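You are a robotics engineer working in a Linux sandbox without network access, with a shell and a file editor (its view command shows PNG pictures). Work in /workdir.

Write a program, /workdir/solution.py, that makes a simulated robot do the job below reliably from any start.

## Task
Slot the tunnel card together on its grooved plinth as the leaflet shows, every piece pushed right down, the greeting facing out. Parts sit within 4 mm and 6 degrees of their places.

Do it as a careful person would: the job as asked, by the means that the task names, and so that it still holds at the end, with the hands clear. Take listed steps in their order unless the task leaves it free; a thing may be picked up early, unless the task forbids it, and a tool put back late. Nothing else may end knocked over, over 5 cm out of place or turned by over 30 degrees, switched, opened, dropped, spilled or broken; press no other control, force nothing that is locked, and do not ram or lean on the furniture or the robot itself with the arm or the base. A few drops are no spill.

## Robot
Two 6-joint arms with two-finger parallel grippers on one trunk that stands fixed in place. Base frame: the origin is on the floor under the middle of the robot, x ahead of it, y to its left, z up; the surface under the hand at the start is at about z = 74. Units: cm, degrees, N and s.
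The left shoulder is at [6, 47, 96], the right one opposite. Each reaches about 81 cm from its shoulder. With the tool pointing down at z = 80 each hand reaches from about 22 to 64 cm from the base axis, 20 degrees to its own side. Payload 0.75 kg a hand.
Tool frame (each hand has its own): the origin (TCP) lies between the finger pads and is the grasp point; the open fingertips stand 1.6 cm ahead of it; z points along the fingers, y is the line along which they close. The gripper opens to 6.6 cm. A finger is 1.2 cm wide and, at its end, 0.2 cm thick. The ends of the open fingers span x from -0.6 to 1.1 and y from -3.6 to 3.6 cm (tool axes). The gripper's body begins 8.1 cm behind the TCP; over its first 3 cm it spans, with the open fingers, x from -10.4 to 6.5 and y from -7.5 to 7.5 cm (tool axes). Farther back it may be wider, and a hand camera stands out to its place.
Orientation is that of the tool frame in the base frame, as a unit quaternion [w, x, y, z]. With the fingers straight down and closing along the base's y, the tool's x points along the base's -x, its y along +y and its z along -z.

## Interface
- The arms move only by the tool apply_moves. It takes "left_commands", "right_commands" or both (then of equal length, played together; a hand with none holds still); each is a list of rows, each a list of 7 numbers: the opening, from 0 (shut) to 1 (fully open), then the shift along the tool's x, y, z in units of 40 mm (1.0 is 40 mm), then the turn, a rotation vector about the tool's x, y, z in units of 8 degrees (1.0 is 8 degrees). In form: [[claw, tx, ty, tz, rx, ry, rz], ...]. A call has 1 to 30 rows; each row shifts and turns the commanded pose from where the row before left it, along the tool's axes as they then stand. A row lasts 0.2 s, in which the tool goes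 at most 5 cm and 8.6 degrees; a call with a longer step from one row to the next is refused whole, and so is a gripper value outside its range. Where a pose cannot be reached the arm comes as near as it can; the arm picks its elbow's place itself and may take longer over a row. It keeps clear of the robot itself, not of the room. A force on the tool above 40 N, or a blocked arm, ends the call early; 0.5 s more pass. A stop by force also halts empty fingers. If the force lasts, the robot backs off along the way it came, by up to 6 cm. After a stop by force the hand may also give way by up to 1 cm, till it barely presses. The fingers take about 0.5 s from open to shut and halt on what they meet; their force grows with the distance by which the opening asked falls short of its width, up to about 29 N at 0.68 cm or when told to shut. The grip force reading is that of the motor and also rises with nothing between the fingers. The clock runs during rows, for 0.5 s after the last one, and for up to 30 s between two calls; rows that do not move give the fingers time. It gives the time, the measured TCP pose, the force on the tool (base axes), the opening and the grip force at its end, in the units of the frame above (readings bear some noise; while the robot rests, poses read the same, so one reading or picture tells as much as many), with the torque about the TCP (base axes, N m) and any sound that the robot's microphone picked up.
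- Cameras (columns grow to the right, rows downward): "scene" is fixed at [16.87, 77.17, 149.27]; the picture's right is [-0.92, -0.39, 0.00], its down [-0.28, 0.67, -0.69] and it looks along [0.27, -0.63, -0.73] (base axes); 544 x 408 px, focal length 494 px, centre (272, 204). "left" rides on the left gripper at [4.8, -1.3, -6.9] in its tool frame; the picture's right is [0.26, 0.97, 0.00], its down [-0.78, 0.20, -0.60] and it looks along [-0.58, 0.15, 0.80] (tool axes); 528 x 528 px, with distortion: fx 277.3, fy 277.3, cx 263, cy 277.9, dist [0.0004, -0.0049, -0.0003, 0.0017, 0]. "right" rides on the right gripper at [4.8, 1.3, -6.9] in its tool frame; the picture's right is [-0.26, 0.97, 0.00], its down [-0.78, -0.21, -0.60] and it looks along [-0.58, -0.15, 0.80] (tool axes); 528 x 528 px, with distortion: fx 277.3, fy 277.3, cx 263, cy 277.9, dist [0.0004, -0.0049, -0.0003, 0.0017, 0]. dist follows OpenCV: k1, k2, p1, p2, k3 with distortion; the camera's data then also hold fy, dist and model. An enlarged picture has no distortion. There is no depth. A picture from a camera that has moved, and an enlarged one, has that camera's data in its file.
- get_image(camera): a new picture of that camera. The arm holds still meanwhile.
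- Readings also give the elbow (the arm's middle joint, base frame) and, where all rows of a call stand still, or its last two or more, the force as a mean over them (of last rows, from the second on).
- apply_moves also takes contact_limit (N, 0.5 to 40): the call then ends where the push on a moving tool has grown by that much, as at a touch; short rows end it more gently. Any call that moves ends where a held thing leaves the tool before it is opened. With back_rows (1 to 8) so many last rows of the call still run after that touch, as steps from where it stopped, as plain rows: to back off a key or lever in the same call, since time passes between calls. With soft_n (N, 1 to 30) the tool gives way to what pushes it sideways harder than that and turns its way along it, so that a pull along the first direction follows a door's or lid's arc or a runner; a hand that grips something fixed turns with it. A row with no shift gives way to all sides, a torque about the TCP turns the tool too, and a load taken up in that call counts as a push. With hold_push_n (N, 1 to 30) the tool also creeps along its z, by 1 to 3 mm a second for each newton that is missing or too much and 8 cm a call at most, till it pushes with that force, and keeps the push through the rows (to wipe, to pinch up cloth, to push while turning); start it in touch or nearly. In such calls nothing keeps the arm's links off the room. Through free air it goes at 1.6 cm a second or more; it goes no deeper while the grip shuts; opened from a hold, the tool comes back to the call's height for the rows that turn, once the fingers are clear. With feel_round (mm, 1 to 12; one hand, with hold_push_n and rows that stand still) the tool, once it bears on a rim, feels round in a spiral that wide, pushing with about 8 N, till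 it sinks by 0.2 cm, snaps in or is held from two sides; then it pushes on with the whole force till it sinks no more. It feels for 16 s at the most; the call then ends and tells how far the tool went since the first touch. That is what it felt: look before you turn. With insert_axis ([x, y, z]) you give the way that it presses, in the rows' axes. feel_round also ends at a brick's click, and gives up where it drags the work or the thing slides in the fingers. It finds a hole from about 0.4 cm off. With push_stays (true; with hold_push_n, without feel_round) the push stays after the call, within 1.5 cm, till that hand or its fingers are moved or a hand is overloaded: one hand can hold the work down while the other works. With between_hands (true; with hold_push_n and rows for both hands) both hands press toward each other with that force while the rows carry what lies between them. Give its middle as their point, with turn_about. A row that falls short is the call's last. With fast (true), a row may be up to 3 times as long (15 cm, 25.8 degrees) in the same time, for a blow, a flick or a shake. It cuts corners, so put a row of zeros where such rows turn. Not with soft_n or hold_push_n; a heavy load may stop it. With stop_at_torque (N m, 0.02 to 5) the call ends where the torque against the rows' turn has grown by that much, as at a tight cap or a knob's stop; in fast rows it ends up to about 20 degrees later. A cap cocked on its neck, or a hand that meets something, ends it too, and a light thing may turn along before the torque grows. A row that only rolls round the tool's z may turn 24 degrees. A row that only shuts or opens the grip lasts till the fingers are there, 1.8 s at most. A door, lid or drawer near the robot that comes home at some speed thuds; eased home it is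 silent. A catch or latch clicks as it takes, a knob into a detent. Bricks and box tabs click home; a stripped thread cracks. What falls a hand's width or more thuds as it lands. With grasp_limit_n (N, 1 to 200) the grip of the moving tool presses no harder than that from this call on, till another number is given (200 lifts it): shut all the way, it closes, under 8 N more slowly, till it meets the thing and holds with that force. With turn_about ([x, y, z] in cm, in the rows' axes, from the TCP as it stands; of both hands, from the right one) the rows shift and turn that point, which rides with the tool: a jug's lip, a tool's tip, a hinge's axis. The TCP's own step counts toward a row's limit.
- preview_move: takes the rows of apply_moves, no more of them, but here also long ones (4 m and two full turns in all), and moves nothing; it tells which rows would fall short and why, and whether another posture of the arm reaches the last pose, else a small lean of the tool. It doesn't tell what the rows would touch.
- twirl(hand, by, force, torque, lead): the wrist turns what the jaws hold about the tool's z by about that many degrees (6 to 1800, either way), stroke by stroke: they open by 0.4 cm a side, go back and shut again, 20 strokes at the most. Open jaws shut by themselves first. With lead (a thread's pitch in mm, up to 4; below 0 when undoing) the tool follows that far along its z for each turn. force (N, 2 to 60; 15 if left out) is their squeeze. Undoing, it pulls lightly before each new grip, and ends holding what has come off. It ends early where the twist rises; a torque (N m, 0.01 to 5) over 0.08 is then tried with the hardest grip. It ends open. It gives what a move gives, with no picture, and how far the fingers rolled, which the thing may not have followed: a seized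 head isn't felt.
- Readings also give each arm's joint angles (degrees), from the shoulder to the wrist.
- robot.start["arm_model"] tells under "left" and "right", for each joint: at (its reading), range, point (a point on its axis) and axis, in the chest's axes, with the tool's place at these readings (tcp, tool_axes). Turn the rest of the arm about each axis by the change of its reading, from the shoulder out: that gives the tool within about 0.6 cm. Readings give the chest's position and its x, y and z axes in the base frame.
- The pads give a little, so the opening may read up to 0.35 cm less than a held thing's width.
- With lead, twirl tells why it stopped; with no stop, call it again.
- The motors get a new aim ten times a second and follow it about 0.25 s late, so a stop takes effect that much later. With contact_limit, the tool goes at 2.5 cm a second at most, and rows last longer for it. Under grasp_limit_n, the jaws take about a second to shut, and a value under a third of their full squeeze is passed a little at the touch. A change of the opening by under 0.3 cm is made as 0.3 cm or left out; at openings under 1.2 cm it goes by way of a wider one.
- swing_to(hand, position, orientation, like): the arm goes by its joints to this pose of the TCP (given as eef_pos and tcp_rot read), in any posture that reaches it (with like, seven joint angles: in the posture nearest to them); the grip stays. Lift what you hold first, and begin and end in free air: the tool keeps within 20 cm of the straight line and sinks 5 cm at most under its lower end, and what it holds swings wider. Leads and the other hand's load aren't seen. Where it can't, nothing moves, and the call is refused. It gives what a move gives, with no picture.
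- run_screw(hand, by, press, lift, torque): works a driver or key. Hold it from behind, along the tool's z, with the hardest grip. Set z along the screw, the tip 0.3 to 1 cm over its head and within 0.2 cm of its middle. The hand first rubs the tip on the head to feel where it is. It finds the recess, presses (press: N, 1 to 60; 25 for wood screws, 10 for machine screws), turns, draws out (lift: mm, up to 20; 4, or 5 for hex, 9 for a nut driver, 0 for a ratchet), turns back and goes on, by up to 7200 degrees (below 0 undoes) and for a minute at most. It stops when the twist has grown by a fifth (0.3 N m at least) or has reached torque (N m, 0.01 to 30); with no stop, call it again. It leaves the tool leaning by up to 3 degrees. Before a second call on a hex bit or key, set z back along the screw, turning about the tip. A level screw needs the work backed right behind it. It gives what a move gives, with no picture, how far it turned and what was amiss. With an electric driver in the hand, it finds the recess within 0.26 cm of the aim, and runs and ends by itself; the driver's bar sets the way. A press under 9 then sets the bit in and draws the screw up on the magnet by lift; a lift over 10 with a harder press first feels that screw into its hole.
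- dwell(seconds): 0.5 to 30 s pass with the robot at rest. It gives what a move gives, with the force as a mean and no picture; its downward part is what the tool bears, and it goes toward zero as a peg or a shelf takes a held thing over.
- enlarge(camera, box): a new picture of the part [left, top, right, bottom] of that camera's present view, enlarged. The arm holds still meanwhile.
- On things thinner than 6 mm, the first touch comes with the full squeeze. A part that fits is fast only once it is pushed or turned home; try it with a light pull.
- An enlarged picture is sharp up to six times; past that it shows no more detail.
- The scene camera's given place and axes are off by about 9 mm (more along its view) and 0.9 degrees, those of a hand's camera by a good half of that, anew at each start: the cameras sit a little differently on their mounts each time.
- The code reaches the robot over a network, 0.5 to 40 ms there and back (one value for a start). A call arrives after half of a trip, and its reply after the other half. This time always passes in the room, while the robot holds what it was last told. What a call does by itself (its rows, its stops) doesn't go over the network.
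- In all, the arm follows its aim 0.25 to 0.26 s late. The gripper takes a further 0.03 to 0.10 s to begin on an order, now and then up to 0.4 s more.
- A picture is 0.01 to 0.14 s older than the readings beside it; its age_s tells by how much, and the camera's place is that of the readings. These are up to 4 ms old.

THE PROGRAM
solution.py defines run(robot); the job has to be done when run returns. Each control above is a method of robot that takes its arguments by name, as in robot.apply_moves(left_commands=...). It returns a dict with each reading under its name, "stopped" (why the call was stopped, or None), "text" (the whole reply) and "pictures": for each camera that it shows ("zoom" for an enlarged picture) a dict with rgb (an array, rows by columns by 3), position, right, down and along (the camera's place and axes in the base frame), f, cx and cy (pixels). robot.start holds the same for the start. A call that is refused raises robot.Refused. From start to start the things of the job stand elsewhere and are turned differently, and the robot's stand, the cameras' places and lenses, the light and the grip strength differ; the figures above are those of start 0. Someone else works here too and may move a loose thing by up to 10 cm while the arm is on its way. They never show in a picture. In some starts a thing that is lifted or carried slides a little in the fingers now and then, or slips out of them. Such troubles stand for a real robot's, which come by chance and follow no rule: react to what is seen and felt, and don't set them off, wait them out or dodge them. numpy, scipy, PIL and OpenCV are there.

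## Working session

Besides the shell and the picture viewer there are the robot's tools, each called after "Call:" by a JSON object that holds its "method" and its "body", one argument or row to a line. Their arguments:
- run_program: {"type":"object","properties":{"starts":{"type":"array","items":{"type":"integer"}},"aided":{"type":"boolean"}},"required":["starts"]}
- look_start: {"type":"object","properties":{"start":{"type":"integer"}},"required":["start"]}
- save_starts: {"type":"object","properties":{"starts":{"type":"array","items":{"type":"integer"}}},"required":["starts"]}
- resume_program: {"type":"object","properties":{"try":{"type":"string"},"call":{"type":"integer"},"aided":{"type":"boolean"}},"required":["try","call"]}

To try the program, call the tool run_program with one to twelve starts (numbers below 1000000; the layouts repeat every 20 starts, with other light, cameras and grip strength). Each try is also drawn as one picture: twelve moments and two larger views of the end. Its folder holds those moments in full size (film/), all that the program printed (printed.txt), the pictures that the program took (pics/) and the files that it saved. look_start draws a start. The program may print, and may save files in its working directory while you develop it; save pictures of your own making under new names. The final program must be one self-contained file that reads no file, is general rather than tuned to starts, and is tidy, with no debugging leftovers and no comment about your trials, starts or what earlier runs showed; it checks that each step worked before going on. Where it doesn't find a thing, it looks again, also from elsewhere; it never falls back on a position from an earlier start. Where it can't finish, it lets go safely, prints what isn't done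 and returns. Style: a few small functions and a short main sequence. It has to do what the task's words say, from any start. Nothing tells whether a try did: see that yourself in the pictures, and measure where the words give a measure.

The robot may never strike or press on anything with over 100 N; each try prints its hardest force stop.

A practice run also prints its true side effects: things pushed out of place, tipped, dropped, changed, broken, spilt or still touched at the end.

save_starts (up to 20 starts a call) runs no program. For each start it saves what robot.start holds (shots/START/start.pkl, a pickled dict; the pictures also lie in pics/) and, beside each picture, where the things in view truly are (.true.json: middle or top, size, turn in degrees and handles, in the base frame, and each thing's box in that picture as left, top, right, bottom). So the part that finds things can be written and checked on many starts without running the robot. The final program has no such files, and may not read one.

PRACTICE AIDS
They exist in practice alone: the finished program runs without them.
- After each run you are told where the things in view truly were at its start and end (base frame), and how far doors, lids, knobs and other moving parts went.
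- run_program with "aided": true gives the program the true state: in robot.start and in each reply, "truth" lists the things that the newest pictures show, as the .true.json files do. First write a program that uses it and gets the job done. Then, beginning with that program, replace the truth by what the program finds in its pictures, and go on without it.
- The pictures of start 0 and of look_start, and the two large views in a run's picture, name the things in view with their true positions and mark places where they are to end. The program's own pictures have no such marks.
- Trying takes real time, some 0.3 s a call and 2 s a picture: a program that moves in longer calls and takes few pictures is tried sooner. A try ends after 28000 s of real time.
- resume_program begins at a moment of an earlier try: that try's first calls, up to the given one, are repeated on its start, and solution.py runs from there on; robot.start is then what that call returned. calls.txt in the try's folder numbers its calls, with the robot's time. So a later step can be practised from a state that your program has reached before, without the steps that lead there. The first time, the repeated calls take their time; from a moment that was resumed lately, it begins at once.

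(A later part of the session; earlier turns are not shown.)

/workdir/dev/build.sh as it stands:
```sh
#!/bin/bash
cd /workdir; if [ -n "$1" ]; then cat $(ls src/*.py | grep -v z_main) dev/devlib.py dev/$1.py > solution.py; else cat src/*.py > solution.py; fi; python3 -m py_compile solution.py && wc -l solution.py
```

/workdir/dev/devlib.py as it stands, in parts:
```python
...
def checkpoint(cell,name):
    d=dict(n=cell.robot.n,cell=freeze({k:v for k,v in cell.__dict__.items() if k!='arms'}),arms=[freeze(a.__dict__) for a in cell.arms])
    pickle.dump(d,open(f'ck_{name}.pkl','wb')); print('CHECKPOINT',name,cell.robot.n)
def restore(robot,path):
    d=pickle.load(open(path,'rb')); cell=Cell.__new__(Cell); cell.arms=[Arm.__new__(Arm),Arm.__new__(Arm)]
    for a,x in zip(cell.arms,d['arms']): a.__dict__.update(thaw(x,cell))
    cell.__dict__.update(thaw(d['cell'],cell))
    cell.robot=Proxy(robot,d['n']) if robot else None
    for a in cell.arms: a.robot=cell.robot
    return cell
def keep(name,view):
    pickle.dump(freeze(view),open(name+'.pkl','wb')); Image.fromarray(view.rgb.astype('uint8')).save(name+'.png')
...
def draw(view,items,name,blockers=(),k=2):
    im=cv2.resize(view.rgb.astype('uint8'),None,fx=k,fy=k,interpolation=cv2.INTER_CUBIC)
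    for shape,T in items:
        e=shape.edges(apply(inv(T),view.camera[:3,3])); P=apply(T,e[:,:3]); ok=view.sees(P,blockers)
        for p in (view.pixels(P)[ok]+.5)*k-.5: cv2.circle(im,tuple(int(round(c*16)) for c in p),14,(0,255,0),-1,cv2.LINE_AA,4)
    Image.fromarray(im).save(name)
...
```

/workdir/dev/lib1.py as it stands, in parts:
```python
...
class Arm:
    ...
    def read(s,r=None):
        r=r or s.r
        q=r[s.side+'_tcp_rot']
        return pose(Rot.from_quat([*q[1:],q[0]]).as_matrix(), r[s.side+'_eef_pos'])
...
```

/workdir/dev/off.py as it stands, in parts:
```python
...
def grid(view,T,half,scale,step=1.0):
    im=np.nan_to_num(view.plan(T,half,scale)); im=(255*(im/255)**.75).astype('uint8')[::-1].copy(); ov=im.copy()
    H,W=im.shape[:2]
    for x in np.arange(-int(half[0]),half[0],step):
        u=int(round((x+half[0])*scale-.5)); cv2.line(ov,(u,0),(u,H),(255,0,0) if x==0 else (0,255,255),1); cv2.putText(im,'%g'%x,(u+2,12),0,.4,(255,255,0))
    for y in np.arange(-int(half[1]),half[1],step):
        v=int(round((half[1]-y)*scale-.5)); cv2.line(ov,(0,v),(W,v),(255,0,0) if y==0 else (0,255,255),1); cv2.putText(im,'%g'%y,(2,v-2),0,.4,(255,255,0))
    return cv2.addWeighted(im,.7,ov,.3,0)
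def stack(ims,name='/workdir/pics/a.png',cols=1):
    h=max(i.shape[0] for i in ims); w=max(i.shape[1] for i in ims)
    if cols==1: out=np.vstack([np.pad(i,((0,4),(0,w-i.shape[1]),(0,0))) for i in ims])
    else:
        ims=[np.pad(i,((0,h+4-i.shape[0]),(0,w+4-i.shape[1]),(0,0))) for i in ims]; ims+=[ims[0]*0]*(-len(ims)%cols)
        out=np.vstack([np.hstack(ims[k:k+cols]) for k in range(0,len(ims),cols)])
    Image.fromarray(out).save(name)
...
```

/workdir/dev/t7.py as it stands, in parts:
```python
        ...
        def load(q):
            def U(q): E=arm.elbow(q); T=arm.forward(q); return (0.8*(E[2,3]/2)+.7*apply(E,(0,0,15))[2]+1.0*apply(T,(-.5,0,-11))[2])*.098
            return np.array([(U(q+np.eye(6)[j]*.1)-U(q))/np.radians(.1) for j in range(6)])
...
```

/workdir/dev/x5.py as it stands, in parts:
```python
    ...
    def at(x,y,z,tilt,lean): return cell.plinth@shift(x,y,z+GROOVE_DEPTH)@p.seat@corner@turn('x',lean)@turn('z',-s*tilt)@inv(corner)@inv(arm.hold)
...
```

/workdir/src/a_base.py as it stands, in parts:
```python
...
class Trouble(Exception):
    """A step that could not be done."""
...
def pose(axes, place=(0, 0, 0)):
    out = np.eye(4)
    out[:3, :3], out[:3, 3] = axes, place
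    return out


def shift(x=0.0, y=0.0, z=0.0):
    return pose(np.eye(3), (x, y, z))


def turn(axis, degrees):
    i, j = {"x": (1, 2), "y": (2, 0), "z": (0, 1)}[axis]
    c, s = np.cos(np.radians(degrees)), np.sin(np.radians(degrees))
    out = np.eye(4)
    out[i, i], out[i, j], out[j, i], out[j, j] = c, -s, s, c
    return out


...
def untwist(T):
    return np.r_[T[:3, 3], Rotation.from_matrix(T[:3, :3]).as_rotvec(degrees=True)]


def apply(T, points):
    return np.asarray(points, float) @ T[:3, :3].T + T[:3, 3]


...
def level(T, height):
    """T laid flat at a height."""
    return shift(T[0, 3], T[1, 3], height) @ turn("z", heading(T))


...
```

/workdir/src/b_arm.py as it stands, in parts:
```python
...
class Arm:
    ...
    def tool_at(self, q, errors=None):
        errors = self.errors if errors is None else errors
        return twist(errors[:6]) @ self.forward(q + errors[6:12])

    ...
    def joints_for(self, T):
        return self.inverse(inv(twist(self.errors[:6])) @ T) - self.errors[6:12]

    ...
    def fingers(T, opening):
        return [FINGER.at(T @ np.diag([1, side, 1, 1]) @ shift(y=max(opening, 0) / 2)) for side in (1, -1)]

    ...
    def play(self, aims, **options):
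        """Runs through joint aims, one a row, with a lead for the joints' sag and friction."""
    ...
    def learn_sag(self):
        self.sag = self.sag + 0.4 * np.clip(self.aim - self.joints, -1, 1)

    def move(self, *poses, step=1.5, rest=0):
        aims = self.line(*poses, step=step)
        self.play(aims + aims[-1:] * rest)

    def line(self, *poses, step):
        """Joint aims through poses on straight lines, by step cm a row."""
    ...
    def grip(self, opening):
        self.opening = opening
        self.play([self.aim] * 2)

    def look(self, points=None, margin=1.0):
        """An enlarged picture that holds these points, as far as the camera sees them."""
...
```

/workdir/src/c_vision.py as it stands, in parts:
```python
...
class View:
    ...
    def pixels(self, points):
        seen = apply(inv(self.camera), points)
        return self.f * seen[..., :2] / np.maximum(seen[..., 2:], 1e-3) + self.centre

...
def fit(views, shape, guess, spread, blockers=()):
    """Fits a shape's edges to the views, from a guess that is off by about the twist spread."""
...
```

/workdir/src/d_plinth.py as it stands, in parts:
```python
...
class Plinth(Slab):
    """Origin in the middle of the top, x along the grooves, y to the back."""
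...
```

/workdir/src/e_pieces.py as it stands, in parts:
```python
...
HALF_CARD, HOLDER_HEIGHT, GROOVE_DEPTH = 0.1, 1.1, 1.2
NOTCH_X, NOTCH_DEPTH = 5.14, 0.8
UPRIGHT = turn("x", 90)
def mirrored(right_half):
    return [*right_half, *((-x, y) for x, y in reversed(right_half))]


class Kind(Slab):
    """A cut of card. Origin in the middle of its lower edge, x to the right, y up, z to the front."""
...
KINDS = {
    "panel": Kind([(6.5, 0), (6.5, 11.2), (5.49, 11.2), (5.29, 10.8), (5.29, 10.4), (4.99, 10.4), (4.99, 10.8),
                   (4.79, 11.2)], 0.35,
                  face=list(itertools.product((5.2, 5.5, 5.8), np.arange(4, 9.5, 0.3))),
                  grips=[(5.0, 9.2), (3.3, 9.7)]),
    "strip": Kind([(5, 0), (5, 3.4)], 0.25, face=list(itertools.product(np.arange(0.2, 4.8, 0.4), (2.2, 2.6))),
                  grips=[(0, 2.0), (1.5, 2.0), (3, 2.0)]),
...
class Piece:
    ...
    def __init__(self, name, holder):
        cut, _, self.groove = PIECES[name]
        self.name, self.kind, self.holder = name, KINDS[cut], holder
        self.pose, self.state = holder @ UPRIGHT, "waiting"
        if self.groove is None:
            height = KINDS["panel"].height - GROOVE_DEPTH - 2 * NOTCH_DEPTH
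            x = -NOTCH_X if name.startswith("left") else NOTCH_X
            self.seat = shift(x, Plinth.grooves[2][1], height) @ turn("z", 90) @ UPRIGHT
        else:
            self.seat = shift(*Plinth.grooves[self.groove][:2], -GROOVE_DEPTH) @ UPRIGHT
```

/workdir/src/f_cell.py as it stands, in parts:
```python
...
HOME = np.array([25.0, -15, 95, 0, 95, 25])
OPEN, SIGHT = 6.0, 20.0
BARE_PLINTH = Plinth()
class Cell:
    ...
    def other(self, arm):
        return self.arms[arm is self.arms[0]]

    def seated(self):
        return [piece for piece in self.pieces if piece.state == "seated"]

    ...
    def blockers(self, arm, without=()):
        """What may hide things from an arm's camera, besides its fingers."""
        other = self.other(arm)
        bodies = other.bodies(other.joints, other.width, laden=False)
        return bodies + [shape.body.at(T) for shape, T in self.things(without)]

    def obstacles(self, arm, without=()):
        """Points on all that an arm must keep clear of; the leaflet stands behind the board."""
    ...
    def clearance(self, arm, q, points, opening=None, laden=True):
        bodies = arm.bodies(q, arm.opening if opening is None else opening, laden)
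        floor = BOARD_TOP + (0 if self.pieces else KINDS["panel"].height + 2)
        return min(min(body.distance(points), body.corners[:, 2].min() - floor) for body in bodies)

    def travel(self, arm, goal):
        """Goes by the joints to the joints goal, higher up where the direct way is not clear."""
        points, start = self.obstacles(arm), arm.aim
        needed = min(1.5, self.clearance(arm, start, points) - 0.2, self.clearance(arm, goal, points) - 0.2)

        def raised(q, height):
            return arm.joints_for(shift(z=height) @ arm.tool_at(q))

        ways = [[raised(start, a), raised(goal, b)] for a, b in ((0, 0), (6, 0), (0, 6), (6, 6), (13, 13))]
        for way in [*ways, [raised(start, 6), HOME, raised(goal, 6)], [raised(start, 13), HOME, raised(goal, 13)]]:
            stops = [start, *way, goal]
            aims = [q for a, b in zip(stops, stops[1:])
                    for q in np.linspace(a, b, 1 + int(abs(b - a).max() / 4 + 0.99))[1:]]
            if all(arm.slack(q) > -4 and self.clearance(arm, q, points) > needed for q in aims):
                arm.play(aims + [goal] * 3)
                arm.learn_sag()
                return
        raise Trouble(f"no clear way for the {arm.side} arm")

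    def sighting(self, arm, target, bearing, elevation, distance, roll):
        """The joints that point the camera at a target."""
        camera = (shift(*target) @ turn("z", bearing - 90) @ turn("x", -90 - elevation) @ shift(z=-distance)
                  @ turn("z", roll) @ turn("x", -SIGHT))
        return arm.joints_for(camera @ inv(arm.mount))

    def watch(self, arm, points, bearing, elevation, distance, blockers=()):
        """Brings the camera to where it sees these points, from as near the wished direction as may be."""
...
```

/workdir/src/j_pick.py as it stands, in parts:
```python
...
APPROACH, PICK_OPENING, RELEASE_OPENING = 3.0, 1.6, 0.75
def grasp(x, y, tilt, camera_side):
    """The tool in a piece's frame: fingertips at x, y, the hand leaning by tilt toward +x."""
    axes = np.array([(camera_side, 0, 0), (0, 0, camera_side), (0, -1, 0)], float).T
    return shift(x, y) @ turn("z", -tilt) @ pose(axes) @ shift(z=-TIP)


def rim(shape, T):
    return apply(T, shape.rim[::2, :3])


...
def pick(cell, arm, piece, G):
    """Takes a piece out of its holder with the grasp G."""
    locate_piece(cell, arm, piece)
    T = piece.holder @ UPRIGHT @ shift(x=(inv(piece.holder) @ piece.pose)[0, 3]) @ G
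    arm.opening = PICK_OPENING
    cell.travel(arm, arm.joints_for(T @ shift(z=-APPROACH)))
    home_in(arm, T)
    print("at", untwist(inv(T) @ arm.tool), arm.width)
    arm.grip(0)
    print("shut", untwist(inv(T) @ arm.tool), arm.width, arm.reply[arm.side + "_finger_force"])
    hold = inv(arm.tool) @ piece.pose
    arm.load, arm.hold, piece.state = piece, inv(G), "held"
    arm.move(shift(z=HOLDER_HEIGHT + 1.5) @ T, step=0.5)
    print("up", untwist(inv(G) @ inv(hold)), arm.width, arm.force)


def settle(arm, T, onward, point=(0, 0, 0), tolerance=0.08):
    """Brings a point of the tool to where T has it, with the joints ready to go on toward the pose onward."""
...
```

View /workdir/start0/pics/000_scene.png

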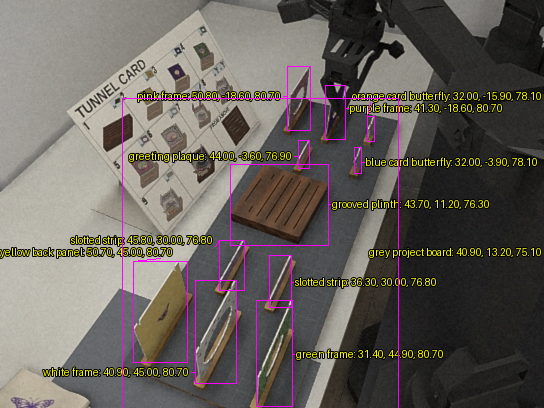

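```bash
cd /workdir && ls pics; cat runs/019_start9/printed.txt; ls runs/*/ | head -0; ls runs
```

```text
a.png
m0.png
m1.png

measure 0.89 [ 0.01  0.02 -0.01  0.    0.01  0.02] 0.83 [-0.1   0.25 -0.04 -0.09  0.32 -0.15]
settle 4 [-0.01 -0.   -0.02] 
hover [0.41 0.29 0.28] [-0.06 -0.2   3.81] [1.8 0.6 3.8] 0.13
down [0.56 0.34 0.02] [ 0.13 -0.2   4.12] [ 1.7 -0.3  6.1] 0.13
0.15 [0.57 0.23 0.  ] [0.23 0.03 4.45] [10.  -6.5 -2.1] 0.13
0 [0.48 0.1  0.  ] [0.12 0.07 4.35] [11.  -5.7 -2.7] 0.13
-0.15 [0.46 0.01 0.03] [0.27 0.13 4.34] [10.1 -6.4 -2.4] 0.13
-0.3 [ 0.41 -0.09  0.  ] [0.27 0.13 4.34] [10.1 -5.7 -2.8] 0.13
-0.45 [ 0.41 -0.22 -0.08] [0.34 0.16 4.26] [ 9.6 -5.5 -2.6] 0.13
more [ 0.28 -0.25 -0.48] [0.79 0.09 3.97] [ 2.9 -0.4  4.6] 0.13

measure 0.88 [ 0.01 -0.01  0.01  0.04  0.02  0.07] 0.79 [-0.12 -0.02 -0.19  0.95 -0.   -0.36]

measure 0.88 [-0.01 -0.35 -0.    0.03  0.03  0.57] 0.84 [-0.14 -0.06 -0.13  0.39  0.25 -0.35]
settle 0 [-0.02  0.01  0.04] 
hover [0.39 0.28 0.34] [ 5.06 -0.1   3.96] [ 1.7 -0.6  3.6] 0.13
down [0.42 0.22 0.03] [ 5.06 -0.1   4.09] [1.3 0.4 5.3] 0.13
0.15 [0.49 0.22 0.03] [ 5.25 -0.1   4.26] [ 6.6 -4.9 -3.7] 0.13
0 [ 0.48  0.12 -0.  ] [ 5.32 -0.07  4.18] [10.3 -7.2 -2.8] 0.13
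-0.15 [ 0.47  0.04 -0.01] [ 5.32 -0.07  4.18] [ 9.7 -5.5 -3.3] 0.13
-0.3 [ 0.43 -0.14 -0.07] [ 5.32 -0.07  4.17] [ 9.1 -6.5 -3.8] 0.13
-0.45 [ 0.35 -0.22 -0.17] [5.43 0.06 3.98] [10.6 -6.7 -4.6] 0.13
more [ 0.46 -0.26 -0.46] [5.61 0.06 4.28] [3.2 0.4 4.3] 0.13

measure 0.88 [-0.03 -0.08 -0.01  0.03  0.01  0.19] 0.77 [-0.12 -0.06 -0.16  0.86 -0.06 -0.07]

measure 0.88 [-0.07 -0.3  -0.    0.03  0.02  0.43] 0.84 [-0.11 -0.01 -0.02  0.05  0.02 -0.01]
settle 1 [ 0.02  0.03 -0.01] 
hover [0.37 0.32 0.29] [ 5.08 -0.08  3.86] [0.1 1.4 3.3] 0.13
down [0.59 0.34 0.05] [ 5.16 -0.04  4.28] [-1.6  3.3  8.9] 0.13
0.15 [0.64 0.29 0.05] [5.45 0.09 4.26] [ 7.  -6.4 -2.3] 0.13
0 [0.6  0.2  0.02] [5.6  0.15 4.25] [10.1 -6.1 -1. ] 0.13
-0.15 [0.59 0.16 0.01] [5.53 0.12 4.32] [ 8.3 -5.6 -1.5] 0.13
-0.3 [0.53 0.06 0.02] [5.6  0.15 4.24] [ 9.9 -6.7 -1.7] 0.13
-0.45 [ 0.45 -0.11  0.  ] [5.67 0.18 4.16] [ 9.7 -6.2  0.1] 0.13
more [ 0.61 -0.06 -0.01] [5.8  0.33 4.68] [ 0.3  3.8 12.4] 0.13

measure 0.88 [ 0.04  0.   -0.01  0.01  0.02 -0.01] 0.78 [-0.27 -0.16 -0.05  0.4  -0.33 -1.28]

measure 0.88 [-0.12 -0.32  0.01  0.02  0.02  0.68] 0.83 [-0.27 -0.15 -0.05  0.02  0.07 -1.24]
002_start1
003_start0
004_start0
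005_start0
006_start0
007_start0
007_start13
007_start3
008_start3
009_start3
010_start0
010_start3
011_start3
012_start3
013_start0
013_start1
013_start2
013_start4
014_start1
015_start4
016_start0
016_start13
016_start9
017_start9
018_start9
019_start9
```

View /workdir/runs/019_start9/o1.png

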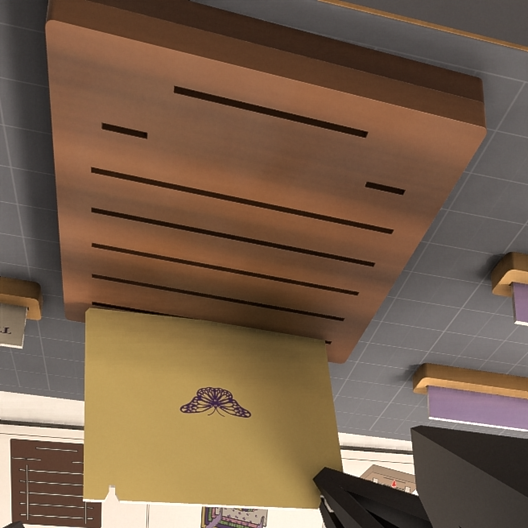

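```bash
cd /workdir && cat > src/k_insert.py <<'EOF'


# ---------------------------------------------------------------- slotting a piece into its groove

def measure(cell, arm):
    """Measures the plinth and how the piece lies in the fingers; gives the piece's pose in its seat's frame."""
    piece, watcher = arm.load, cell.other(arm)
    shape, card = Plinth([p.groove for p in cell.seated()]), arm.tool @ arm.hold
    views = [watcher.look(np.vstack([rim(piece.kind, card), rim(shape, cell.plinth)])), arm.look()]
    for view, eye in zip(views, (watcher, arm)):
        view.blockers += cell.blockers(eye, ["plinth"])
    plinth = fit(views[:1], shape, cell.plinth, (0.3, 0.3, 0.1, 0.2, 0.2, 1), [piece.kind.body.at(card)])
    found = fit(views, piece.kind, card, (0.3, 0.3, 0.25, 1.5, 1.5, 2), [shape.body.at(plinth.pose)])
    print('measure', round(plinth.least, 2), untwist(inv(cell.plinth) @ plinth.pose)[[0, 1, 2, 5]], round(found.share, 2), untwist(inv(card) @ found.pose))
    cell.plinth, arm.hold = level(plinth.pose, plinth.pose[2, 3]), inv(arm.tool) @ found.pose
    return inv(cell.plinth @ piece.seat) @ found.pose


def cornered(piece, side, inward, back, height, tilt, lean=0.0):
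    """A piece's pose in the plinth's frame, tipped onto its lower corner on one side.
    That corner lies inward from the groove's end, back from its middle and at a height over the top."""
    corner = shift(x=side * piece.kind.foot)
    return (shift(-side * inward, back, height + GROOVE_DEPTH) @ piece.seat @ corner
            @ turn("x", lean) @ turn("z", -side * tilt) @ inv(corner))


def insert(cell, arm, side):
    piece, tilt = arm.load, 4
    corner = (side * piece.kind.foot, 0, 0)

    def tool(*where):
        return cell.plinth @ cornered(piece, side, *where) @ inv(arm.hold)

    def spot():
        x, y, z = apply(inv(cell.plinth @ piece.seat) @ arm.tool @ arm.hold, corner) - corner
        return np.array([-side * x, -z, y - GROOVE_DEPTH])

    def rep(tag):
        print(tag, spot(), untwist(inv(cell.plinth @ piece.seat) @ arm.tool @ arm.hold)[3:], arm.force)

    arm.move(tool(0.4, 0.2, 1, tilt, 2))
    settle(arm, tool(0.4, 0.2, 0.3, tilt, 2), tool(0.4, 0, -0.5, tilt, 2), apply(arm.hold, corner))
    arm.move(tool(0.4, 0.2, -0.25, tilt, 2), step=0.2)
    rep('down')
    for back in np.arange(0.1, -0.75, -0.1):
        if spot()[2] < -0.1:
            break
        arm.move(tool(0.4, back, -0.25, tilt, 2), step=0.05)
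        print(round(back, 1), spot()[1:], end=' ')
    print()
    arm.move(tool(0.4, 0, -0.5, tilt, 0), step=0.15)
    rep('in')
    arm.move(tool(-0.1, 0, -0.5, tilt, 0), step=0.15)
    rep('end')
    print(untwist(measure(cell, arm)))
    arm.move(*(tool(-0.1, 0, -0.5, t, 0) for t in np.linspace(tilt, 0, 5)[1:]))
    rep('level')
    print(untwist(measure(cell, arm)))
    for depth in (0.8, 1.1, 1.4, 1.7):
        arm.move(tool(0, 0, -depth, 0, 0), step=0.15)
        rep(depth)
    print(untwist(measure(cell, arm)))
    arm.grip(RELEASE_OPENING)
    arm.load, piece.state = None, "seated"
    arm.move(arm.tool @ shift(z=-APPROACH - 1), step=1)
EOF
cat > dev/x6.py <<'EOF'
def run(robot):
    cell=restore(robot,'/workdir/runs/016_start9/ck_faced.pkl')
    for p in cell.pieces[:2]:
        arm=cell.arms[int((inv(cell.board)@p.holder)[0,3]>0)]; obs=cell.other(arm); s=arm.sign
        cell.travel(obs,HOME); obs.opening=OPEN; arm.opening=OPEN
        pick(cell,arm,p,grasp(s*5,9.7,s*45,s))
        T=cell.plinth@cornered(p,s,.4,.2,1,4,2)@inv(arm.hold)
        cell.travel(arm,arm.joints_for(shift(z=2)@T)); arm.move(T,rest=2)
        cell.watch(obs,np.vstack([rim(p.kind,arm.tool@arm.hold),rim(BARE_PLINTH,cell.plinth)]),10*obs.sign,35,30,cell.blockers(obs,['plinth']))
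        measure(cell,arm)
        insert(cell,arm,s)
        keep(p.name[:4],obs.look())
EOF
dev/build.sh x6
```

```text
1131 solution.py
```

Call:
{"method": "resume_program", "body": {
  "try": "016_start9",
  "call": 81
}}

```text
start 9: the program ran to its end; ended at 345 s after 90 calls; force stops 0; side effects: none; picture: runs/020_start9/film.png
truly, at the start (base frame, cm): grooved plinth middle [38.0, 2.9, 76.3], turned -90.0 degrees; yellow back panel middle [47.0, 34.8, 80.7], turned -90.0 degrees; purple frame middle [37.3, -28.9, 80.7], turned -90.0 degrees; green frame middle [27.7, 34.7, 80.7], turned -90.0 degrees; pink frame middle [46.8, -28.8, 80.7], turned -90.0 degrees; white frame middle [37.2, 34.7, 80.7], turned -90.0 degrees; slotted strip middle [42.0, 19.7, 76.8], turned -90.0 degrees; slotted strip middle [32.5, 19.7, 76.8], turned -90.0 degrees; orange card butterfly middle [28.1, -26.1, 78.1], turned -90.0 degrees; blue card butterfly middle [28.0, -14.1, 78.1], turned -90.0 degrees; greeting plaque middle [40.0, -13.9, 76.9], turned -90.0 degrees; grey project board middle [37.0, 2.9, 75.1], turned -90.0 degrees; tunnel card leaflet middle [65.1, 3.2, 87.3], turned -85.0 degrees
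truly, at the end (base frame, cm): grooved plinth middle [31.7, 0.2, 76.3], turned -92.0 degrees; yellow back panel middle [37.5, -0.1, 81.9], turned -92.0 degrees; purple frame middle [35.5, 0.1, 81.9], turned -92.0 degrees; green frame middle [27.6, 34.7, 80.7], turned -90.0 degrees; pink frame middle [46.7, -28.8, 80.7], turned -90.0 degrees; white frame middle [37.1, 34.7, 80.7], turned -90.0 degrees; slotted strip middle [42.0, 19.7, 76.8], turned -90.0 degrees; slotted strip middle [32.5, 19.7, 76.8], turned -90.0 degrees; orange card butterfly middle [28.1, -26.1, 78.1], turned -90.0 degrees; blue card butterfly middle [28.0, -14.1, 78.1], turned -90.0 degrees; greeting plaque middle [40.0, -13.9, 76.9], turned -90.0 degrees; grey project board middle [37.0, 2.9, 75.1], turned -90.0 degrees; tunnel card leaflet middle [65.1, 3.2, 87.3], turned -85.0 degrees
.35  0.21 -0.36  0.08] 0.13 25.2
up [ 0.03 -0.11  0.36  0.04 -0.36  0.32] 0.13 [ 0.2 -1.1 -7.8]
measure 0.89 [-0.    0.03 -0.02  0.01] 0.71 [-0.39 -0.01  0.03 -0.05  0.11 -0.61]
settle 4 [-0.07 -0.01  0.11] down [0.42 0.17 0.03] [ 2.37 -0.23  4.03] [2.  0.3 5.7]
0.1 [0.15 0.02] 0.0 [0.14 0.02] -0.1 [0.07 0.03] -0.2 [-0.03  0.03] -0.3 [-0.14 -0.04] -0.4 [-0.18 -0.08] -0.5 [-0.24 -0.09] -0.6 [-0.26 -0.11] 
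in [ 0.44 -0.08 -0.38] [ 0.   -0.44  4.05] [-10.4   6.    1.6]
end [ 0.04 -0.11 -0.49] [-0.2  -0.18  3.9 ] [ 9.5 -8.6 -6. ]
measure 0.86 [-0.03 -0.08  0.01  0.32] 0.8 [-0.13 -0.01 -0.03  0.05  0.27 -0.2 ]
[-0.04  1.12  0.02 -0.17 -0.22  3.7 ]
level [-0.05 -0.04 -0.37] [ 0.04 -0.17  0.16] [-8.3  7.2  3.3]
measure 0.86 [-0.07 -0.02  0.    0.27] 0.78 [-0.12 -0.03 -0.04 -0.15  0.16 -0.05]
[-0.07  0.82  0.   -0.11 -0.29  0.11]
0.8 [ 0.16 -0.01 -0.55] [0.17 0.09 0.2 ] [2.3 0.4 4.4]
1.1 [ 0.1  -0.11 -0.96] [-0.01  0.1   0.02] [0.  1.4 4.1]
1.4 [ 0.17 -0.05 -1.13] [0.06 0.14 0.09] [0.1 1.7 6.1]
1.7 [ 0.27  0.06 -1.14] [0.37 0.28 0.42] [0.9 1.5 8.2]
measure 0.77 [ 0.03  0.02 -0.   -0.06] 0.78 [-0.15 -0.1   0.06 -0.37 -0.47 -0.36]
[ 0.08  0.02 -0.01  0.01 -0.13  0.06]
purple frame 0.96 0.86 [-0.02 -0.   -0.13  3.64 -0.05  0.04]
at [ 0.13  0.04  0.19  0.12 -0.3   0.16] 1.6
shut [ 0.1   0.04  0.24  0.17 -0.41  0.05] 0.13 25.1
up [ 0.13 -0.55  0.26 -2.43 -0.44  2.61] 0.11 [-0.5  0.6 -7.9]
measure 0.87 [-0.02 -0.02  0.01 -0.02] 0.7 [ 0.28  0.06  0.26 -0.71 -0.26  0.63]
settle 4 [ 0.07 -0.04  0.02] down [0.52 0.26 0.  ] [ 2.27 -0.01 -4.1 ] [ 0.5 -1.6  6.7]
0.1 [0.24 0.  ] 0.0 [ 0.19 -0.  ] -0.1 [ 0.14 -0.  ] -0.2 [0.06 0.01] -0.3 [ 0.01 -0.  ] -0.4 [-0.12 -0.06] -0.5 [-0.16 -0.09] -0.6 [-0.25 -0.14] 
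in [ 0.38 -0.02 -0.56] [-0.14  0.12 -3.68] [-9.2 -5.7  1.9]
end [ 0.07 -0.04 -0.59] [-0.3   0.36 -4.12] [ 7.7 10.  -5. ]
measure 0.82 [ 0.02 -0.08  0.   -0.34] 0.82 [ 0.15 -0.01  0.04  0.21 -0.27  0.08]
[ 0.05  1.05  0.05 -0.12  0.42 -4.05]
level [-0.1  -0.01 -0.6 ] [-0.29  0.05  0.06] [-5.8 -5.6  2.6]
measure 0.82 [ 0.08 -0.02  0.   -0.25] 0.77 [ 0.08 -0.01  0.04  0.26 -0.15 -0.11]
[ 0.07  0.58  0.03 -0.03  0.15 -0.05]
0.8 [ 0.11  0.1  -0.8 ] [ 0.04  0.1  -0.04] [-0.3 -1.7  3.9]
1.1 [ 0.04  0.03 -1.1 ] [-0.04  0.12  0.03] [1.6 0.7 4.4]
1.4 [ 0.1   0.07 -1.18] [ 0.04  0.09 -0.04] [-0.1 -1.1  8. ]
1.7 [ 0.22  0.13 -1.18] [ 0.08 -0.01 -0.3 ] [-0.2 -3.2  9.9]
measure 0.82 [-0.01  0.01 -0.01  0.01] 0.76 [ 0.14 -0.06  0.15 -0.39  0.13  0.29]
[-0.07 -0.01  0.03 -0.31  0.11 -0.02]
```

```bash
cd /workdir && python3 - <<'EOF'
import re
s=open('src/k_insert.py').read()
s=s.replace("""    rep('down')
    for back in np.arange(0.1, -0.75, -0.1):
        if spot()[2] < -0.1:
            break
        arm.move(tool(0.4, back, -0.25, tilt, 2), step=0.05)
        print(round(back, 1), spot()[1:], end=' ')
    print()
""","""    top = max(spot()[2], -0.04)
    for back in np.arange(0.05, -0.8, -0.12):
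        if spot()[2] < top - 0.07:
            break
        arm.move(tool(0.4, back, -0.3, tilt, 2), step=0.06)
    print(round(back, 2), round(top, 2), spot())
""").replace("    rep('in')\n","").replace("    rep('end')\n","").replace("    rep('level')\n","").replace("""    for depth in (0.8, 1.1, 1.4, 1.7):
        arm.move(tool(0, 0, -depth, 0, 0), step=0.15)
        rep(depth)
    print(untwist(measure(cell, arm)))
""","""    arm.move(tool(0, 0, -1.6, 0, 0), step=0.2)
    rep('bottom')
""").replace("""    print('measure', round(plinth.least, 2), untwist(inv(cell.plinth) @ plinth.pose)[[0, 1, 2, 5]], round(found.share, 2), untwist(inv(card) @ found.pose))
""","""    print('m', round(plinth.least, 2), round(found.share, 2), untwist(inv(card) @ found.pose)[[0, 1, 2, 5]], end=' ')
""")
open('src/k_insert.py','w').write(s)
s=open('src/j_pick.py').read()
s=re.sub(r'\n +print\("(at|shut|up)".*','',s).replace("    hold = inv(arm.tool) @ piece.pose\n","")
open('src/j_pick.py','w').write(s)
EOF
cat > dev/x6.py <<'EOF'
def run(robot):
    cell=restore(robot,'/workdir/runs/016_start9/ck_faced.pkl')
    for p in cell.pieces[:5]:
        arm=cell.arms[int((inv(cell.board)@p.holder)[0,3]>0)]; obs=cell.other(arm); s=arm.sign
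        obs.opening=OPEN; cell.travel(obs,HOME); arm.opening=OPEN
        pick(cell,arm,p,grasp(s*5,9.7,s*45,s))
        T=cell.plinth@cornered(p,s,.4,.2,1,4,2)@inv(arm.hold)
        cell.travel(arm,arm.joints_for(shift(z=2)@T)); arm.move(T,rest=2)
        cell.watch(obs,np.vstack([rim(p.kind,arm.tool@arm.hold),rim(BARE_PLINTH,cell.plinth)]),10*obs.sign,35,30,cell.blockers(obs,['plinth']))
        measure(cell,arm)
        insert(cell,arm,s)
    keep('five',obs.look())
    for a in cell.arms: a.opening=OPEN; cell.travel(a,HOME)
    checkpoint(cell,'five')
    arm,obs=cell.arms; p=cell.pieces[5]
    pick(cell,arm,p,grasp(0,2.2,-25,-1))
    C=cell.plinth@shift(-2,-6,18)@UPRIGHT
    cell.travel(arm,arm.joints_for(C@inv(arm.hold)))
    cell.watch(obs,rim(p.kind,C),-10,25,16,cell.blockers(obs))
    keep('strip',obs.look(rim(p.kind,C))); keep('own',arm.look())
    checkpoint(cell,'strip')
EOF
dev/build.sh x6
```

```text
1130 solution.py
```

Call:
{"method": "resume_program", "body": {
  "try": "016_start9",
  "call": 81
}}

```text
start 9: the program crashed; ended at 556 s after 187 calls; force stops 0; side effects: comb is still touched; comb does not stay where it was left; picture: runs/021_start9/film.png
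truly, at the start (base frame, cm): grooved plinth middle [38.0, 2.9, 76.3], turned -90.0 degrees; yellow back panel middle [47.0, 34.8, 80.7], turned -90.0 degrees; purple frame middle [37.3, -28.9, 80.7], turned -90.0 degrees; green frame middle [27.7, 34.7, 80.7], turned -90.0 degrees; pink frame middle [46.8, -28.8, 80.7], turned -90.0 degrees; white frame middle [37.2, 34.7, 80.7], turned -90.0 degrees; slotted strip middle [42.0, 19.7, 76.8], turned -90.0 degrees; slotted strip middle [32.5, 19.7, 76.8], turned -90.0 degrees; orange card butterfly middle [28.1, -26.1, 78.1], turned -90.0 degrees; blue card butterfly middle [28.0, -14.1, 78.1], turned -90.0 degrees; greeting plaque middle [40.0, -13.9, 76.9], turned -90.0 degrees; grey project board middle [37.0, 2.9, 75.1], turned -90.0 degrees; tunnel card leaflet middle [65.1, 3.2, 87.3], turned -85.0 degrees
truly, at the end (base frame, cm): grooved plinth middle [31.6, 0.3, 76.3], turned -92.0 degrees; yellow back panel middle [37.4, 0.2, 81.9], turned -92.0 degrees; purple frame middle [35.4, 0.2, 81.9], turned -92.0 degrees; green frame middle [33.4, 0.3, 81.9], turned -92.0 degrees; pink frame middle [31.5, 0.4, 81.9], turned -92.0 degrees; white frame middle [29.3, 0.3, 81.9], turned -92.0 degrees; slotted strip middle [42.0, 19.7, 76.8], turned -90.0 degrees; slotted strip middle [26.0, 2.8, 97.1], turned -91.0 degrees; orange card butterfly middle [28.1, -26.1, 78.1], turned -90.0 degrees; blue card butterfly middle [28.0, -14.1, 78.1], turned -90.0 degrees; greeting plaque middle [40.0, -13.9, 76.9], turned -90.0 degrees; grey project board middle [37.0, 2.9, 75.1], turned -90.0 degrees; tunnel card leaflet middle [65.1, 3.2, 87.3], turned -85.0 degrees
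le 4 [-0.09 -0.04  0.19] -0.43 0.04 [ 0.39 -0.16 -0.05]
m 0.86 0.79 [-0.15 -0.05 -0.1  -0.43] [-0.05  1.13  0.04 -0.12 -0.14  3.57]
m 0.8 0.75 [-0.08 -0.03 -0.01  0.1 ] [-0.05  0.53  0.02 -0.38 -0.21 -0.01]
bottom [ 0.05  0.04 -1.19] [-0.12  0.47  0.26] [2.1 0.6 7.9]
purple frame 0.95 0.87 [-0.02 -0.01 -0.13  3.45 -0.02  0.04]
m 0.87 0.81 [ 0.09 -0.03  0.27  0.52] settle 2 [ 0.   -0.07 -0.02] 0.05 -0.04 [ 0.29  0.08 -0.3 ]
m 0.85 0.8 [ 0.09  0.02 -0.01 -0.03] [ 0.06  1.16  0.04  0.11  0.38 -3.88]
m 0.83 0.78 [ 0.08  0.    0.03 -0.27] [ 0.07  0.68  0.03  0.32  0.12 -0.22]
bottom [ 0.15  0.18 -1.17] [ 0.42  0.26 -0.35] [ 0.7 -1.   8.4]
green frame 0.97 0.82 [-0.02 -0.03 -0.11  3.6  -0.02  0.05]
m 0.87 0.67 [-0.28 -0.06  0.07 -0.44] settle 1 [-0.02  0.07 -0.03] -0.67 0.04 [ 0.35 -0.26 -0.1 ]
m 0.84 0.6 [-0.15 -0.04 -0.14 -0.23] [-0.05  1.23  0.04  0.36 -0.1   3.65]
m 0.81 0.71 [-0.09  0.01  0.04  0.03] [-0.07  0.95 -0.06 -0.36  0.15  0.15]
bottom [ 0.15  0.03 -1.1 ] [-0.17  0.42  0.47] [-0.8  2.4  9.5]
pink frame 0.94 0.86 [-0.02  0.02 -0.1   3.63 -0.08  0.06]
m 0.85 0.65 [0.21 0.04 0.16 0.08] settle 4 [ 0.01 -0.05  0.04] -0.67 0.05 [ 0.39 -0.19 -0.07]
m 0.64 0.65 [ 0.23 -0.09  0.04  0.88] [ 0.07  1.03  0.01 -0.02 -0.02 -3.08]
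m 0.71 0.68 [ 0.1   0.08  0.04 -0.36] [ 0.07  0.74  0.04  0.61  0.32 -0.31]
bottom [ 0.17  0.23 -1.13] [ 0.51 -0.07 -0.28] [-5.9 -8.1  8. ]
white frame 0.97 0.86 [-0.03 -0.01 -0.13  3.64  0.02  0.04]
m 0.84 0.71 [-0.26  0.04  0.04 -0.38] settle 2 [-0.02  0.02 -0.04] -0.67 0.03 [ 0.35 -0.28 -0.09]
m 0.84 0.66 [-0.11 -0.04 -0.11 -0.3 ] [-0.04  1.14  0.06  0.48 -0.23  3.75]
m 0.6 0.75 [-0.07 -0.01  0.03  0.1 ] [-0.01  0.71  0.02  0.01 -0.09  0.29]
bottom [ 0.25  0.09 -1.15] [0.12 0.09 0.56] [0.8 4.4 9.9]
CHECKPOINT five 260
left strip 0.94 0.98 [-0.03 -0.02 -0.14  0.05 -0.06  0.04]
Traceback (most recent call last):
  File "solution.py", line 1128, in run
    cell.watch(obs,rim(p.kind,C),-10,25,16,cell.blockers(obs))
    ~~~~~~~~~~^^^^^^^^^^^^^^^^^^^^^^^^^^^^^^^^^^^^^^^^^^^^^^^^
  File "solution.py", line 642, in watch
    self.travel(arm, best[1])
    ~~~~~~~~~~~^^^^^^^^^^^^^^
  File "solution.py", line 616, in travel
    raise Trouble(f"no clear way for the {arm.side} arm")
<run_path>.Trouble: no clear way for the right arm
```

```bash
cd /workdir && python3 - <<'EOF'
s=open('src/f_cell.py').read()
old=s[s.index("    def travel("):s.index("    def sighting(")]
new='''    def route(self, arm, goal):
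        """Joint aims to the joints goal: the direct way if it is clear, else higher up or round about."""
        points, start, rng = self.obstacles(arm), arm.aim, np.random.default_rng(2)
        needed = min(1.5, self.clearance(arm, start, points) - 0.2, self.clearance(arm, goal, points) - 0.2)

        def raised(q, height):
            return arm.joints_for(shift(z=height) @ arm.tool_at(q))

        ways = [[raised(start, a), raised(goal, b)] for a, b in ((0, 0), (6, 0), (0, 6), (6, 6), (13, 13))]
        ways += [[raised(start, height), HOME, raised(goal, height)] for height in (6, 13)]
        ways += [[raised(start, rng.uniform(0, 8)), rng.normal((start + goal + HOME) / 3, (8, 8, 8, 15, 15, 30)),
                  rng.normal(goal, 6)] for _ in range(60)]
        for way in ways:
            stops = [start, *way, goal]
            aims = [q for a, b in zip(stops, stops[1:])
                    for q in np.linspace(a, b, 1 + int(abs(b - a).max() / 4 + 0.99))[1:]]
            if (min(map(arm.slack, aims), default=0) > -4
                    and all(self.clearance(arm, q, points) > needed for q in aims[::-1])):
                return aims
        raise Trouble(f"no clear way for the {arm.side} arm")

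    def travel(self, arm, goal):
        arm.play(self.route(arm, goal) + [goal] * 3)
        arm.learn_sag()

'''
s=s.replace(old,new)
open('src/f_cell.py','w').write(s)
EOF
cat > dev/x7.py <<'EOF'
def run(robot):
    cell=restore(robot,'/workdir/runs/021_start9/ck_five.pkl')
    arm,obs=cell.arms; p=cell.pieces[5]
    pick(cell,arm,p,grasp(0,2.2,-25,-1))
    C=cell.plinth@shift(-2,-6,18)@UPRIGHT
    cell.travel(arm,arm.joints_for(C@inv(arm.hold)))
    keep('own',arm.look())
    cell.watch(obs,rim(p.kind,C),35,15,22,cell.blockers(obs))
    keep('strip',obs.look(rim(p.kind,C)))
    checkpoint(cell,'strip')
EOF
dev/build.sh x7
```

```text
1125 solution.py
```

Call:
{"method": "resume_program", "body": {
  "try": "021_start9",
  "call": 260
}}

```text
start 9: the program ran to its end; ended at 566 s after 12 calls; force stops 0; side effects: comb is still touched; picture: runs/022_start9/film.png
truly, at the start (base frame, cm): grooved plinth middle [38.0, 2.9, 76.3], turned -90.0 degrees; yellow back panel middle [47.0, 34.8, 80.7], turned -90.0 degrees; purple frame middle [37.3, -28.9, 80.7], turned -90.0 degrees; green frame middle [27.7, 34.7, 80.7], turned -90.0 degrees; pink frame middle [46.8, -28.8, 80.7], turned -90.0 degrees; white frame middle [37.2, 34.7, 80.7], turned -90.0 degrees; slotted strip middle [42.0, 19.7, 76.8], turned -90.0 degrees; slotted strip middle [32.5, 19.7, 76.8], turned -90.0 degrees; orange card butterfly middle [28.1, -26.1, 78.1], turned -90.0 degrees; blue card butterfly middle [28.0, -14.1, 78.1], turned -90.0 degrees; greeting plaque middle [40.0, -13.9, 76.9], turned -90.0 degrees; grey project board middle [37.0, 2.9, 75.1], turned -90.0 degrees; tunnel card leaflet middle [65.1, 3.2, 87.3], turned -85.0 degrees
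truly, at the end (base frame, cm): grooved plinth middle [31.6, 0.3, 76.3], turned -92.0 degrees; yellow back panel middle [37.4, 0.2, 81.9], turned -92.0 degrees; purple frame middle [35.4, 0.2, 81.9], turned -92.0 degrees; green frame middle [33.4, 0.3, 81.9], turned -92.0 degrees; pink frame middle [31.5, 0.4, 81.9], turned -92.0 degrees; white frame middle [29.3, 0.3, 81.9], turned -92.0 degrees; slotted strip middle [42.0, 19.7, 76.8], turned -90.0 degrees; slotted strip middle [25.9, 2.8, 96.8], turned -91.0 degrees; orange card butterfly middle [28.1, -26.1, 78.1], turned -90.0 degrees; blue card butterfly middle [28.0, -14.1, 78.1], turned -90.0 degrees; greeting plaque middle [40.0, -13.9, 76.9], turned -90.0 degrees; grey project board middle [37.0, 2.9, 75.1], turned -90.0 degrees; tunnel card leaflet middle [65.1, 3.2, 87.3], turned -85.0 degrees
left strip 0.94 0.98 [-0.05  0.   -0.14 -0.   -0.06  0.03]
CHECKPOINT strip 272
```

```bash
cd /workdir && cat > dev/t11.py <<'EOF'
exec(open('/workdir/dev/off.py').read())
cell=restore(None,'runs/022_start9/ck_strip.pkl'); arm=cell.arms[0]; p=arm.load
v=load('runs/022_start9/strip.pkl'); w=load('runs/022_start9/own.pkl')
C=arm.tool@arm.hold
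F=fit([v,w],p.kind,C,(.3,.3,.25,1.5,1.5,2)); print(F.share,untwist(inv(C)@F.pose))
stack([np.hstack([v.rgb,w.rgb]).astype('uint8'),grid(v,F.pose@shift(0,1.5,.1),(5.5,2.5),95,.5)])
EOF
python3 dev/t11.py
```

```text
0.4897959183673469 [-0.17 -0.24 -0.02 -0.74  0.87 -0.51]
```

View /workdir/pics/a.png

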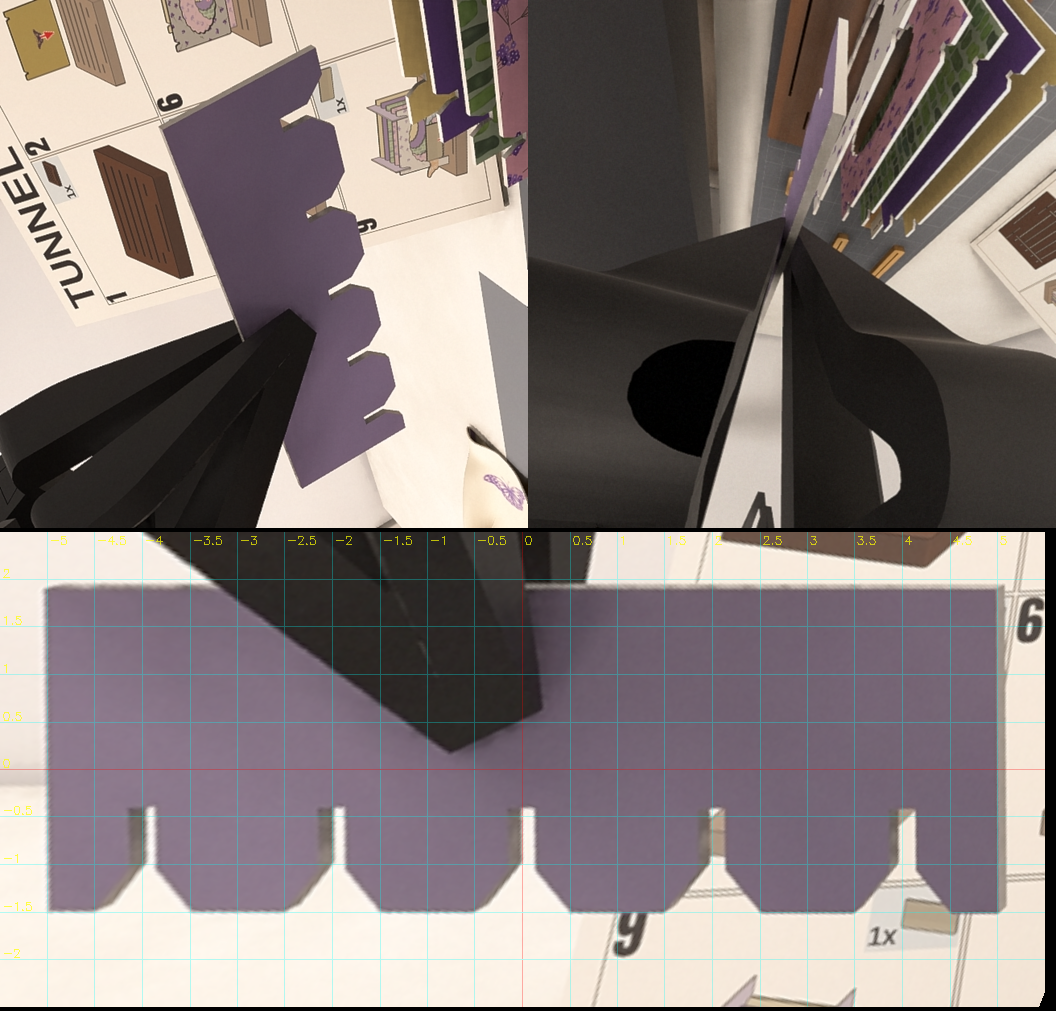

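```bash
cd /workdir && python3 - <<'EOF'
s=open('src/e_pieces.py').read()
s=s.replace('''    "strip": Kind([(5, 0), (5, 3.4)], 0.25,''','''    "strip": Kind([(x + dx, y) for x in (0, 2, 4) for dx, y in mirrored([(0.14, SLOT_DEPTH), (0.14, 0.45), (0.5, 0)][::-1])[::-1]
                   if x + dx > 0] + [(5, 0), (5, 3.4)], 0.25,''')
s=s.replace("NOTCH_X, NOTCH_DEPTH = 5.14, 0.8","NOTCH_X, NOTCH_DEPTH, SLOT_DEPTH = 5.14, 0.8, 1.1")
s=s.replace("- GROOVE_DEPTH - 2 * NOTCH_DEPTH","- GROOVE_DEPTH - NOTCH_DEPTH - SLOT_DEPTH")
open('src/e_pieces.py','w').write(s)
EOF
cat > dev/t11.py <<'EOF'
exec(open('/workdir/dev/off.py').read())
print(KINDS['strip'].outline[:18].tolist())
cell=restore(None,'runs/022_start9/ck_strip.pkl'); arm=cell.arms[0]; p=arm.load
v=load('runs/022_start9/strip.pkl'); w=load('runs/022_start9/own.pkl')
v.blockers+=arm.fingers(arm.tool,.2)
C=arm.tool@arm.hold
F=fit([v,w],p.kind,C,(.3,.3,.25,1.5,1.5,2)); print(F.share,untwist(inv(C)@F.pose))
ims=[]
for u in (v,w):
    draw(u,[(p.kind,F.pose)],'pics/m0.png',k=1); im=np.array(Image.open('pics/m0.png'))
    for f in arm.fingers(arm.tool,.2):
        P=u.pixels(f.corners[:8])
        for a,b in ((0,1),(1,3),(3,2),(2,0),(0,4),(1,5),(2,6),(3,7)): cv2.line(im,tuple(map(int,P[a])),tuple(map(int,P[b])),(255,0,0),1)
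    ims.append(im)
stack(ims,cols=2)
EOF
python3 dev/t11.py
```

```text
[[0.14, 1.1], [0.14, 0.45], [0.5, 0.0], [1.5, 0.0], [1.8599999999999999, 0.45], [1.8599999999999999, 1.1], [2.14, 1.1], [2.14, 0.45], [2.5, 0.0], [3.5, 0.0], [3.86, 0.45], [3.86, 1.1], [4.14, 1.1], [4.14, 0.45], [4.5, 0.0], [5.0, 0.0], [5.0, 3.4], [-5.0, 3.4]]
0.6298701298701299 [-0.17 -0.24 -0.01 -0.74  0.89 -0.54]
```

View /workdir/pics/a.png

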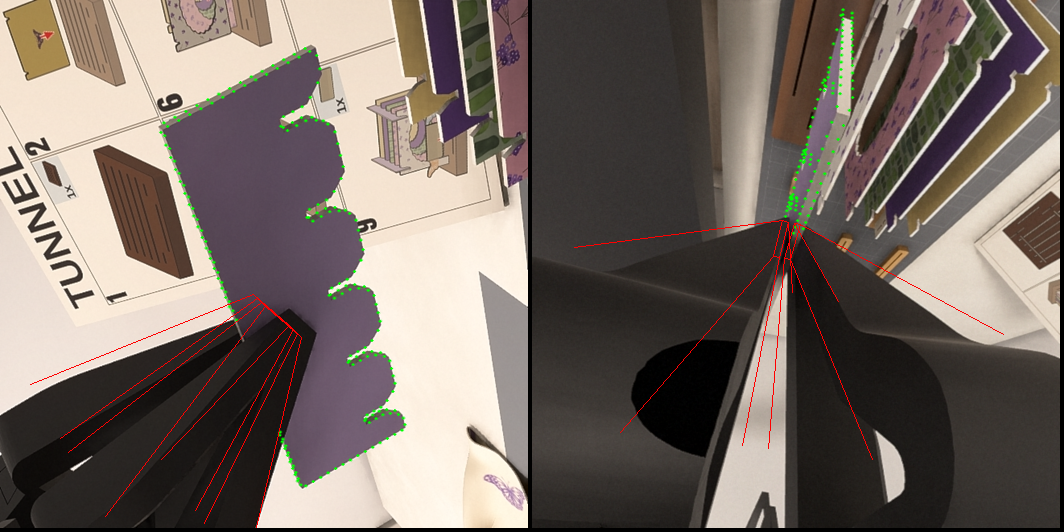

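```bash
cd /workdir && cat > dev/t11.py <<'EOF'
exec(open('/workdir/dev/off.py').read())
cell=restore(None,'runs/022_start9/ck_strip.pkl'); arm,obs=cell.arms; p=arm.load
v=load('runs/022_start9/strip.pkl'); w=load('runs/022_start9/own.pkl')
v.blockers+=arm.fingers(arm.tool,.2)
C=arm.tool@arm.hold
print('plinth',untwist(cell.plinth),'true 31.6 .3 77.5; strip true 25.9 2.8 96.8')
print('nominal',apply(C,(0,1.7,0)))
for vs in ([v],[w],[v,w]):
    F=fit(vs,p.kind,C,(.3,.3,.25,1.5,1.5,2)); print(round(F.share,2),apply(F.pose,(0,1.7,0)),untwist(inv(C)@F.pose))
print(arm.joints,obs.joints); print(arm.errors); print(obs.errors)
EOF
python3 dev/t11.py; grep -n "flex\|grav" dev/*.py | head
```

```text
plinth [ 31.79   0.27  77.49  -0.    -0.   -92.35] true 31.6 .3 77.5; strip true 25.9 2.8 96.8
nominal [26.15  2.67 97.  ]
0.77 [26.08  2.77 96.79] [-0.11 -0.2   0.08 -0.06  0.42 -0.47]
0.69 [26.13  2.87 97.25] [-0.2   0.25  0.02  0.13  0.53 -0.17]
0.63 [26.19  2.83 96.76] [-0.17 -0.24 -0.01 -0.74  0.89 -0.54]
[ 60.3   11.2   92.82  13.85  56.24 -33.39] [105.24  13.25 105.67 -72.18  75.15  34.27]
[-0.14 -0.08  0.11 -0.16  0.18  0.01  0.36  0.07 -0.35  0.5  -0.67 -3.89  0.32  0.11  0.8   0.33  0.05  0.16]
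[ 0.14  0.08  0.   -0.07 -0.12 -0.01 -0.55  0.13  0.    0.2   0.28  0.58  0.37  0.12 -0.31  0.09 -0.24 -0.23]
```

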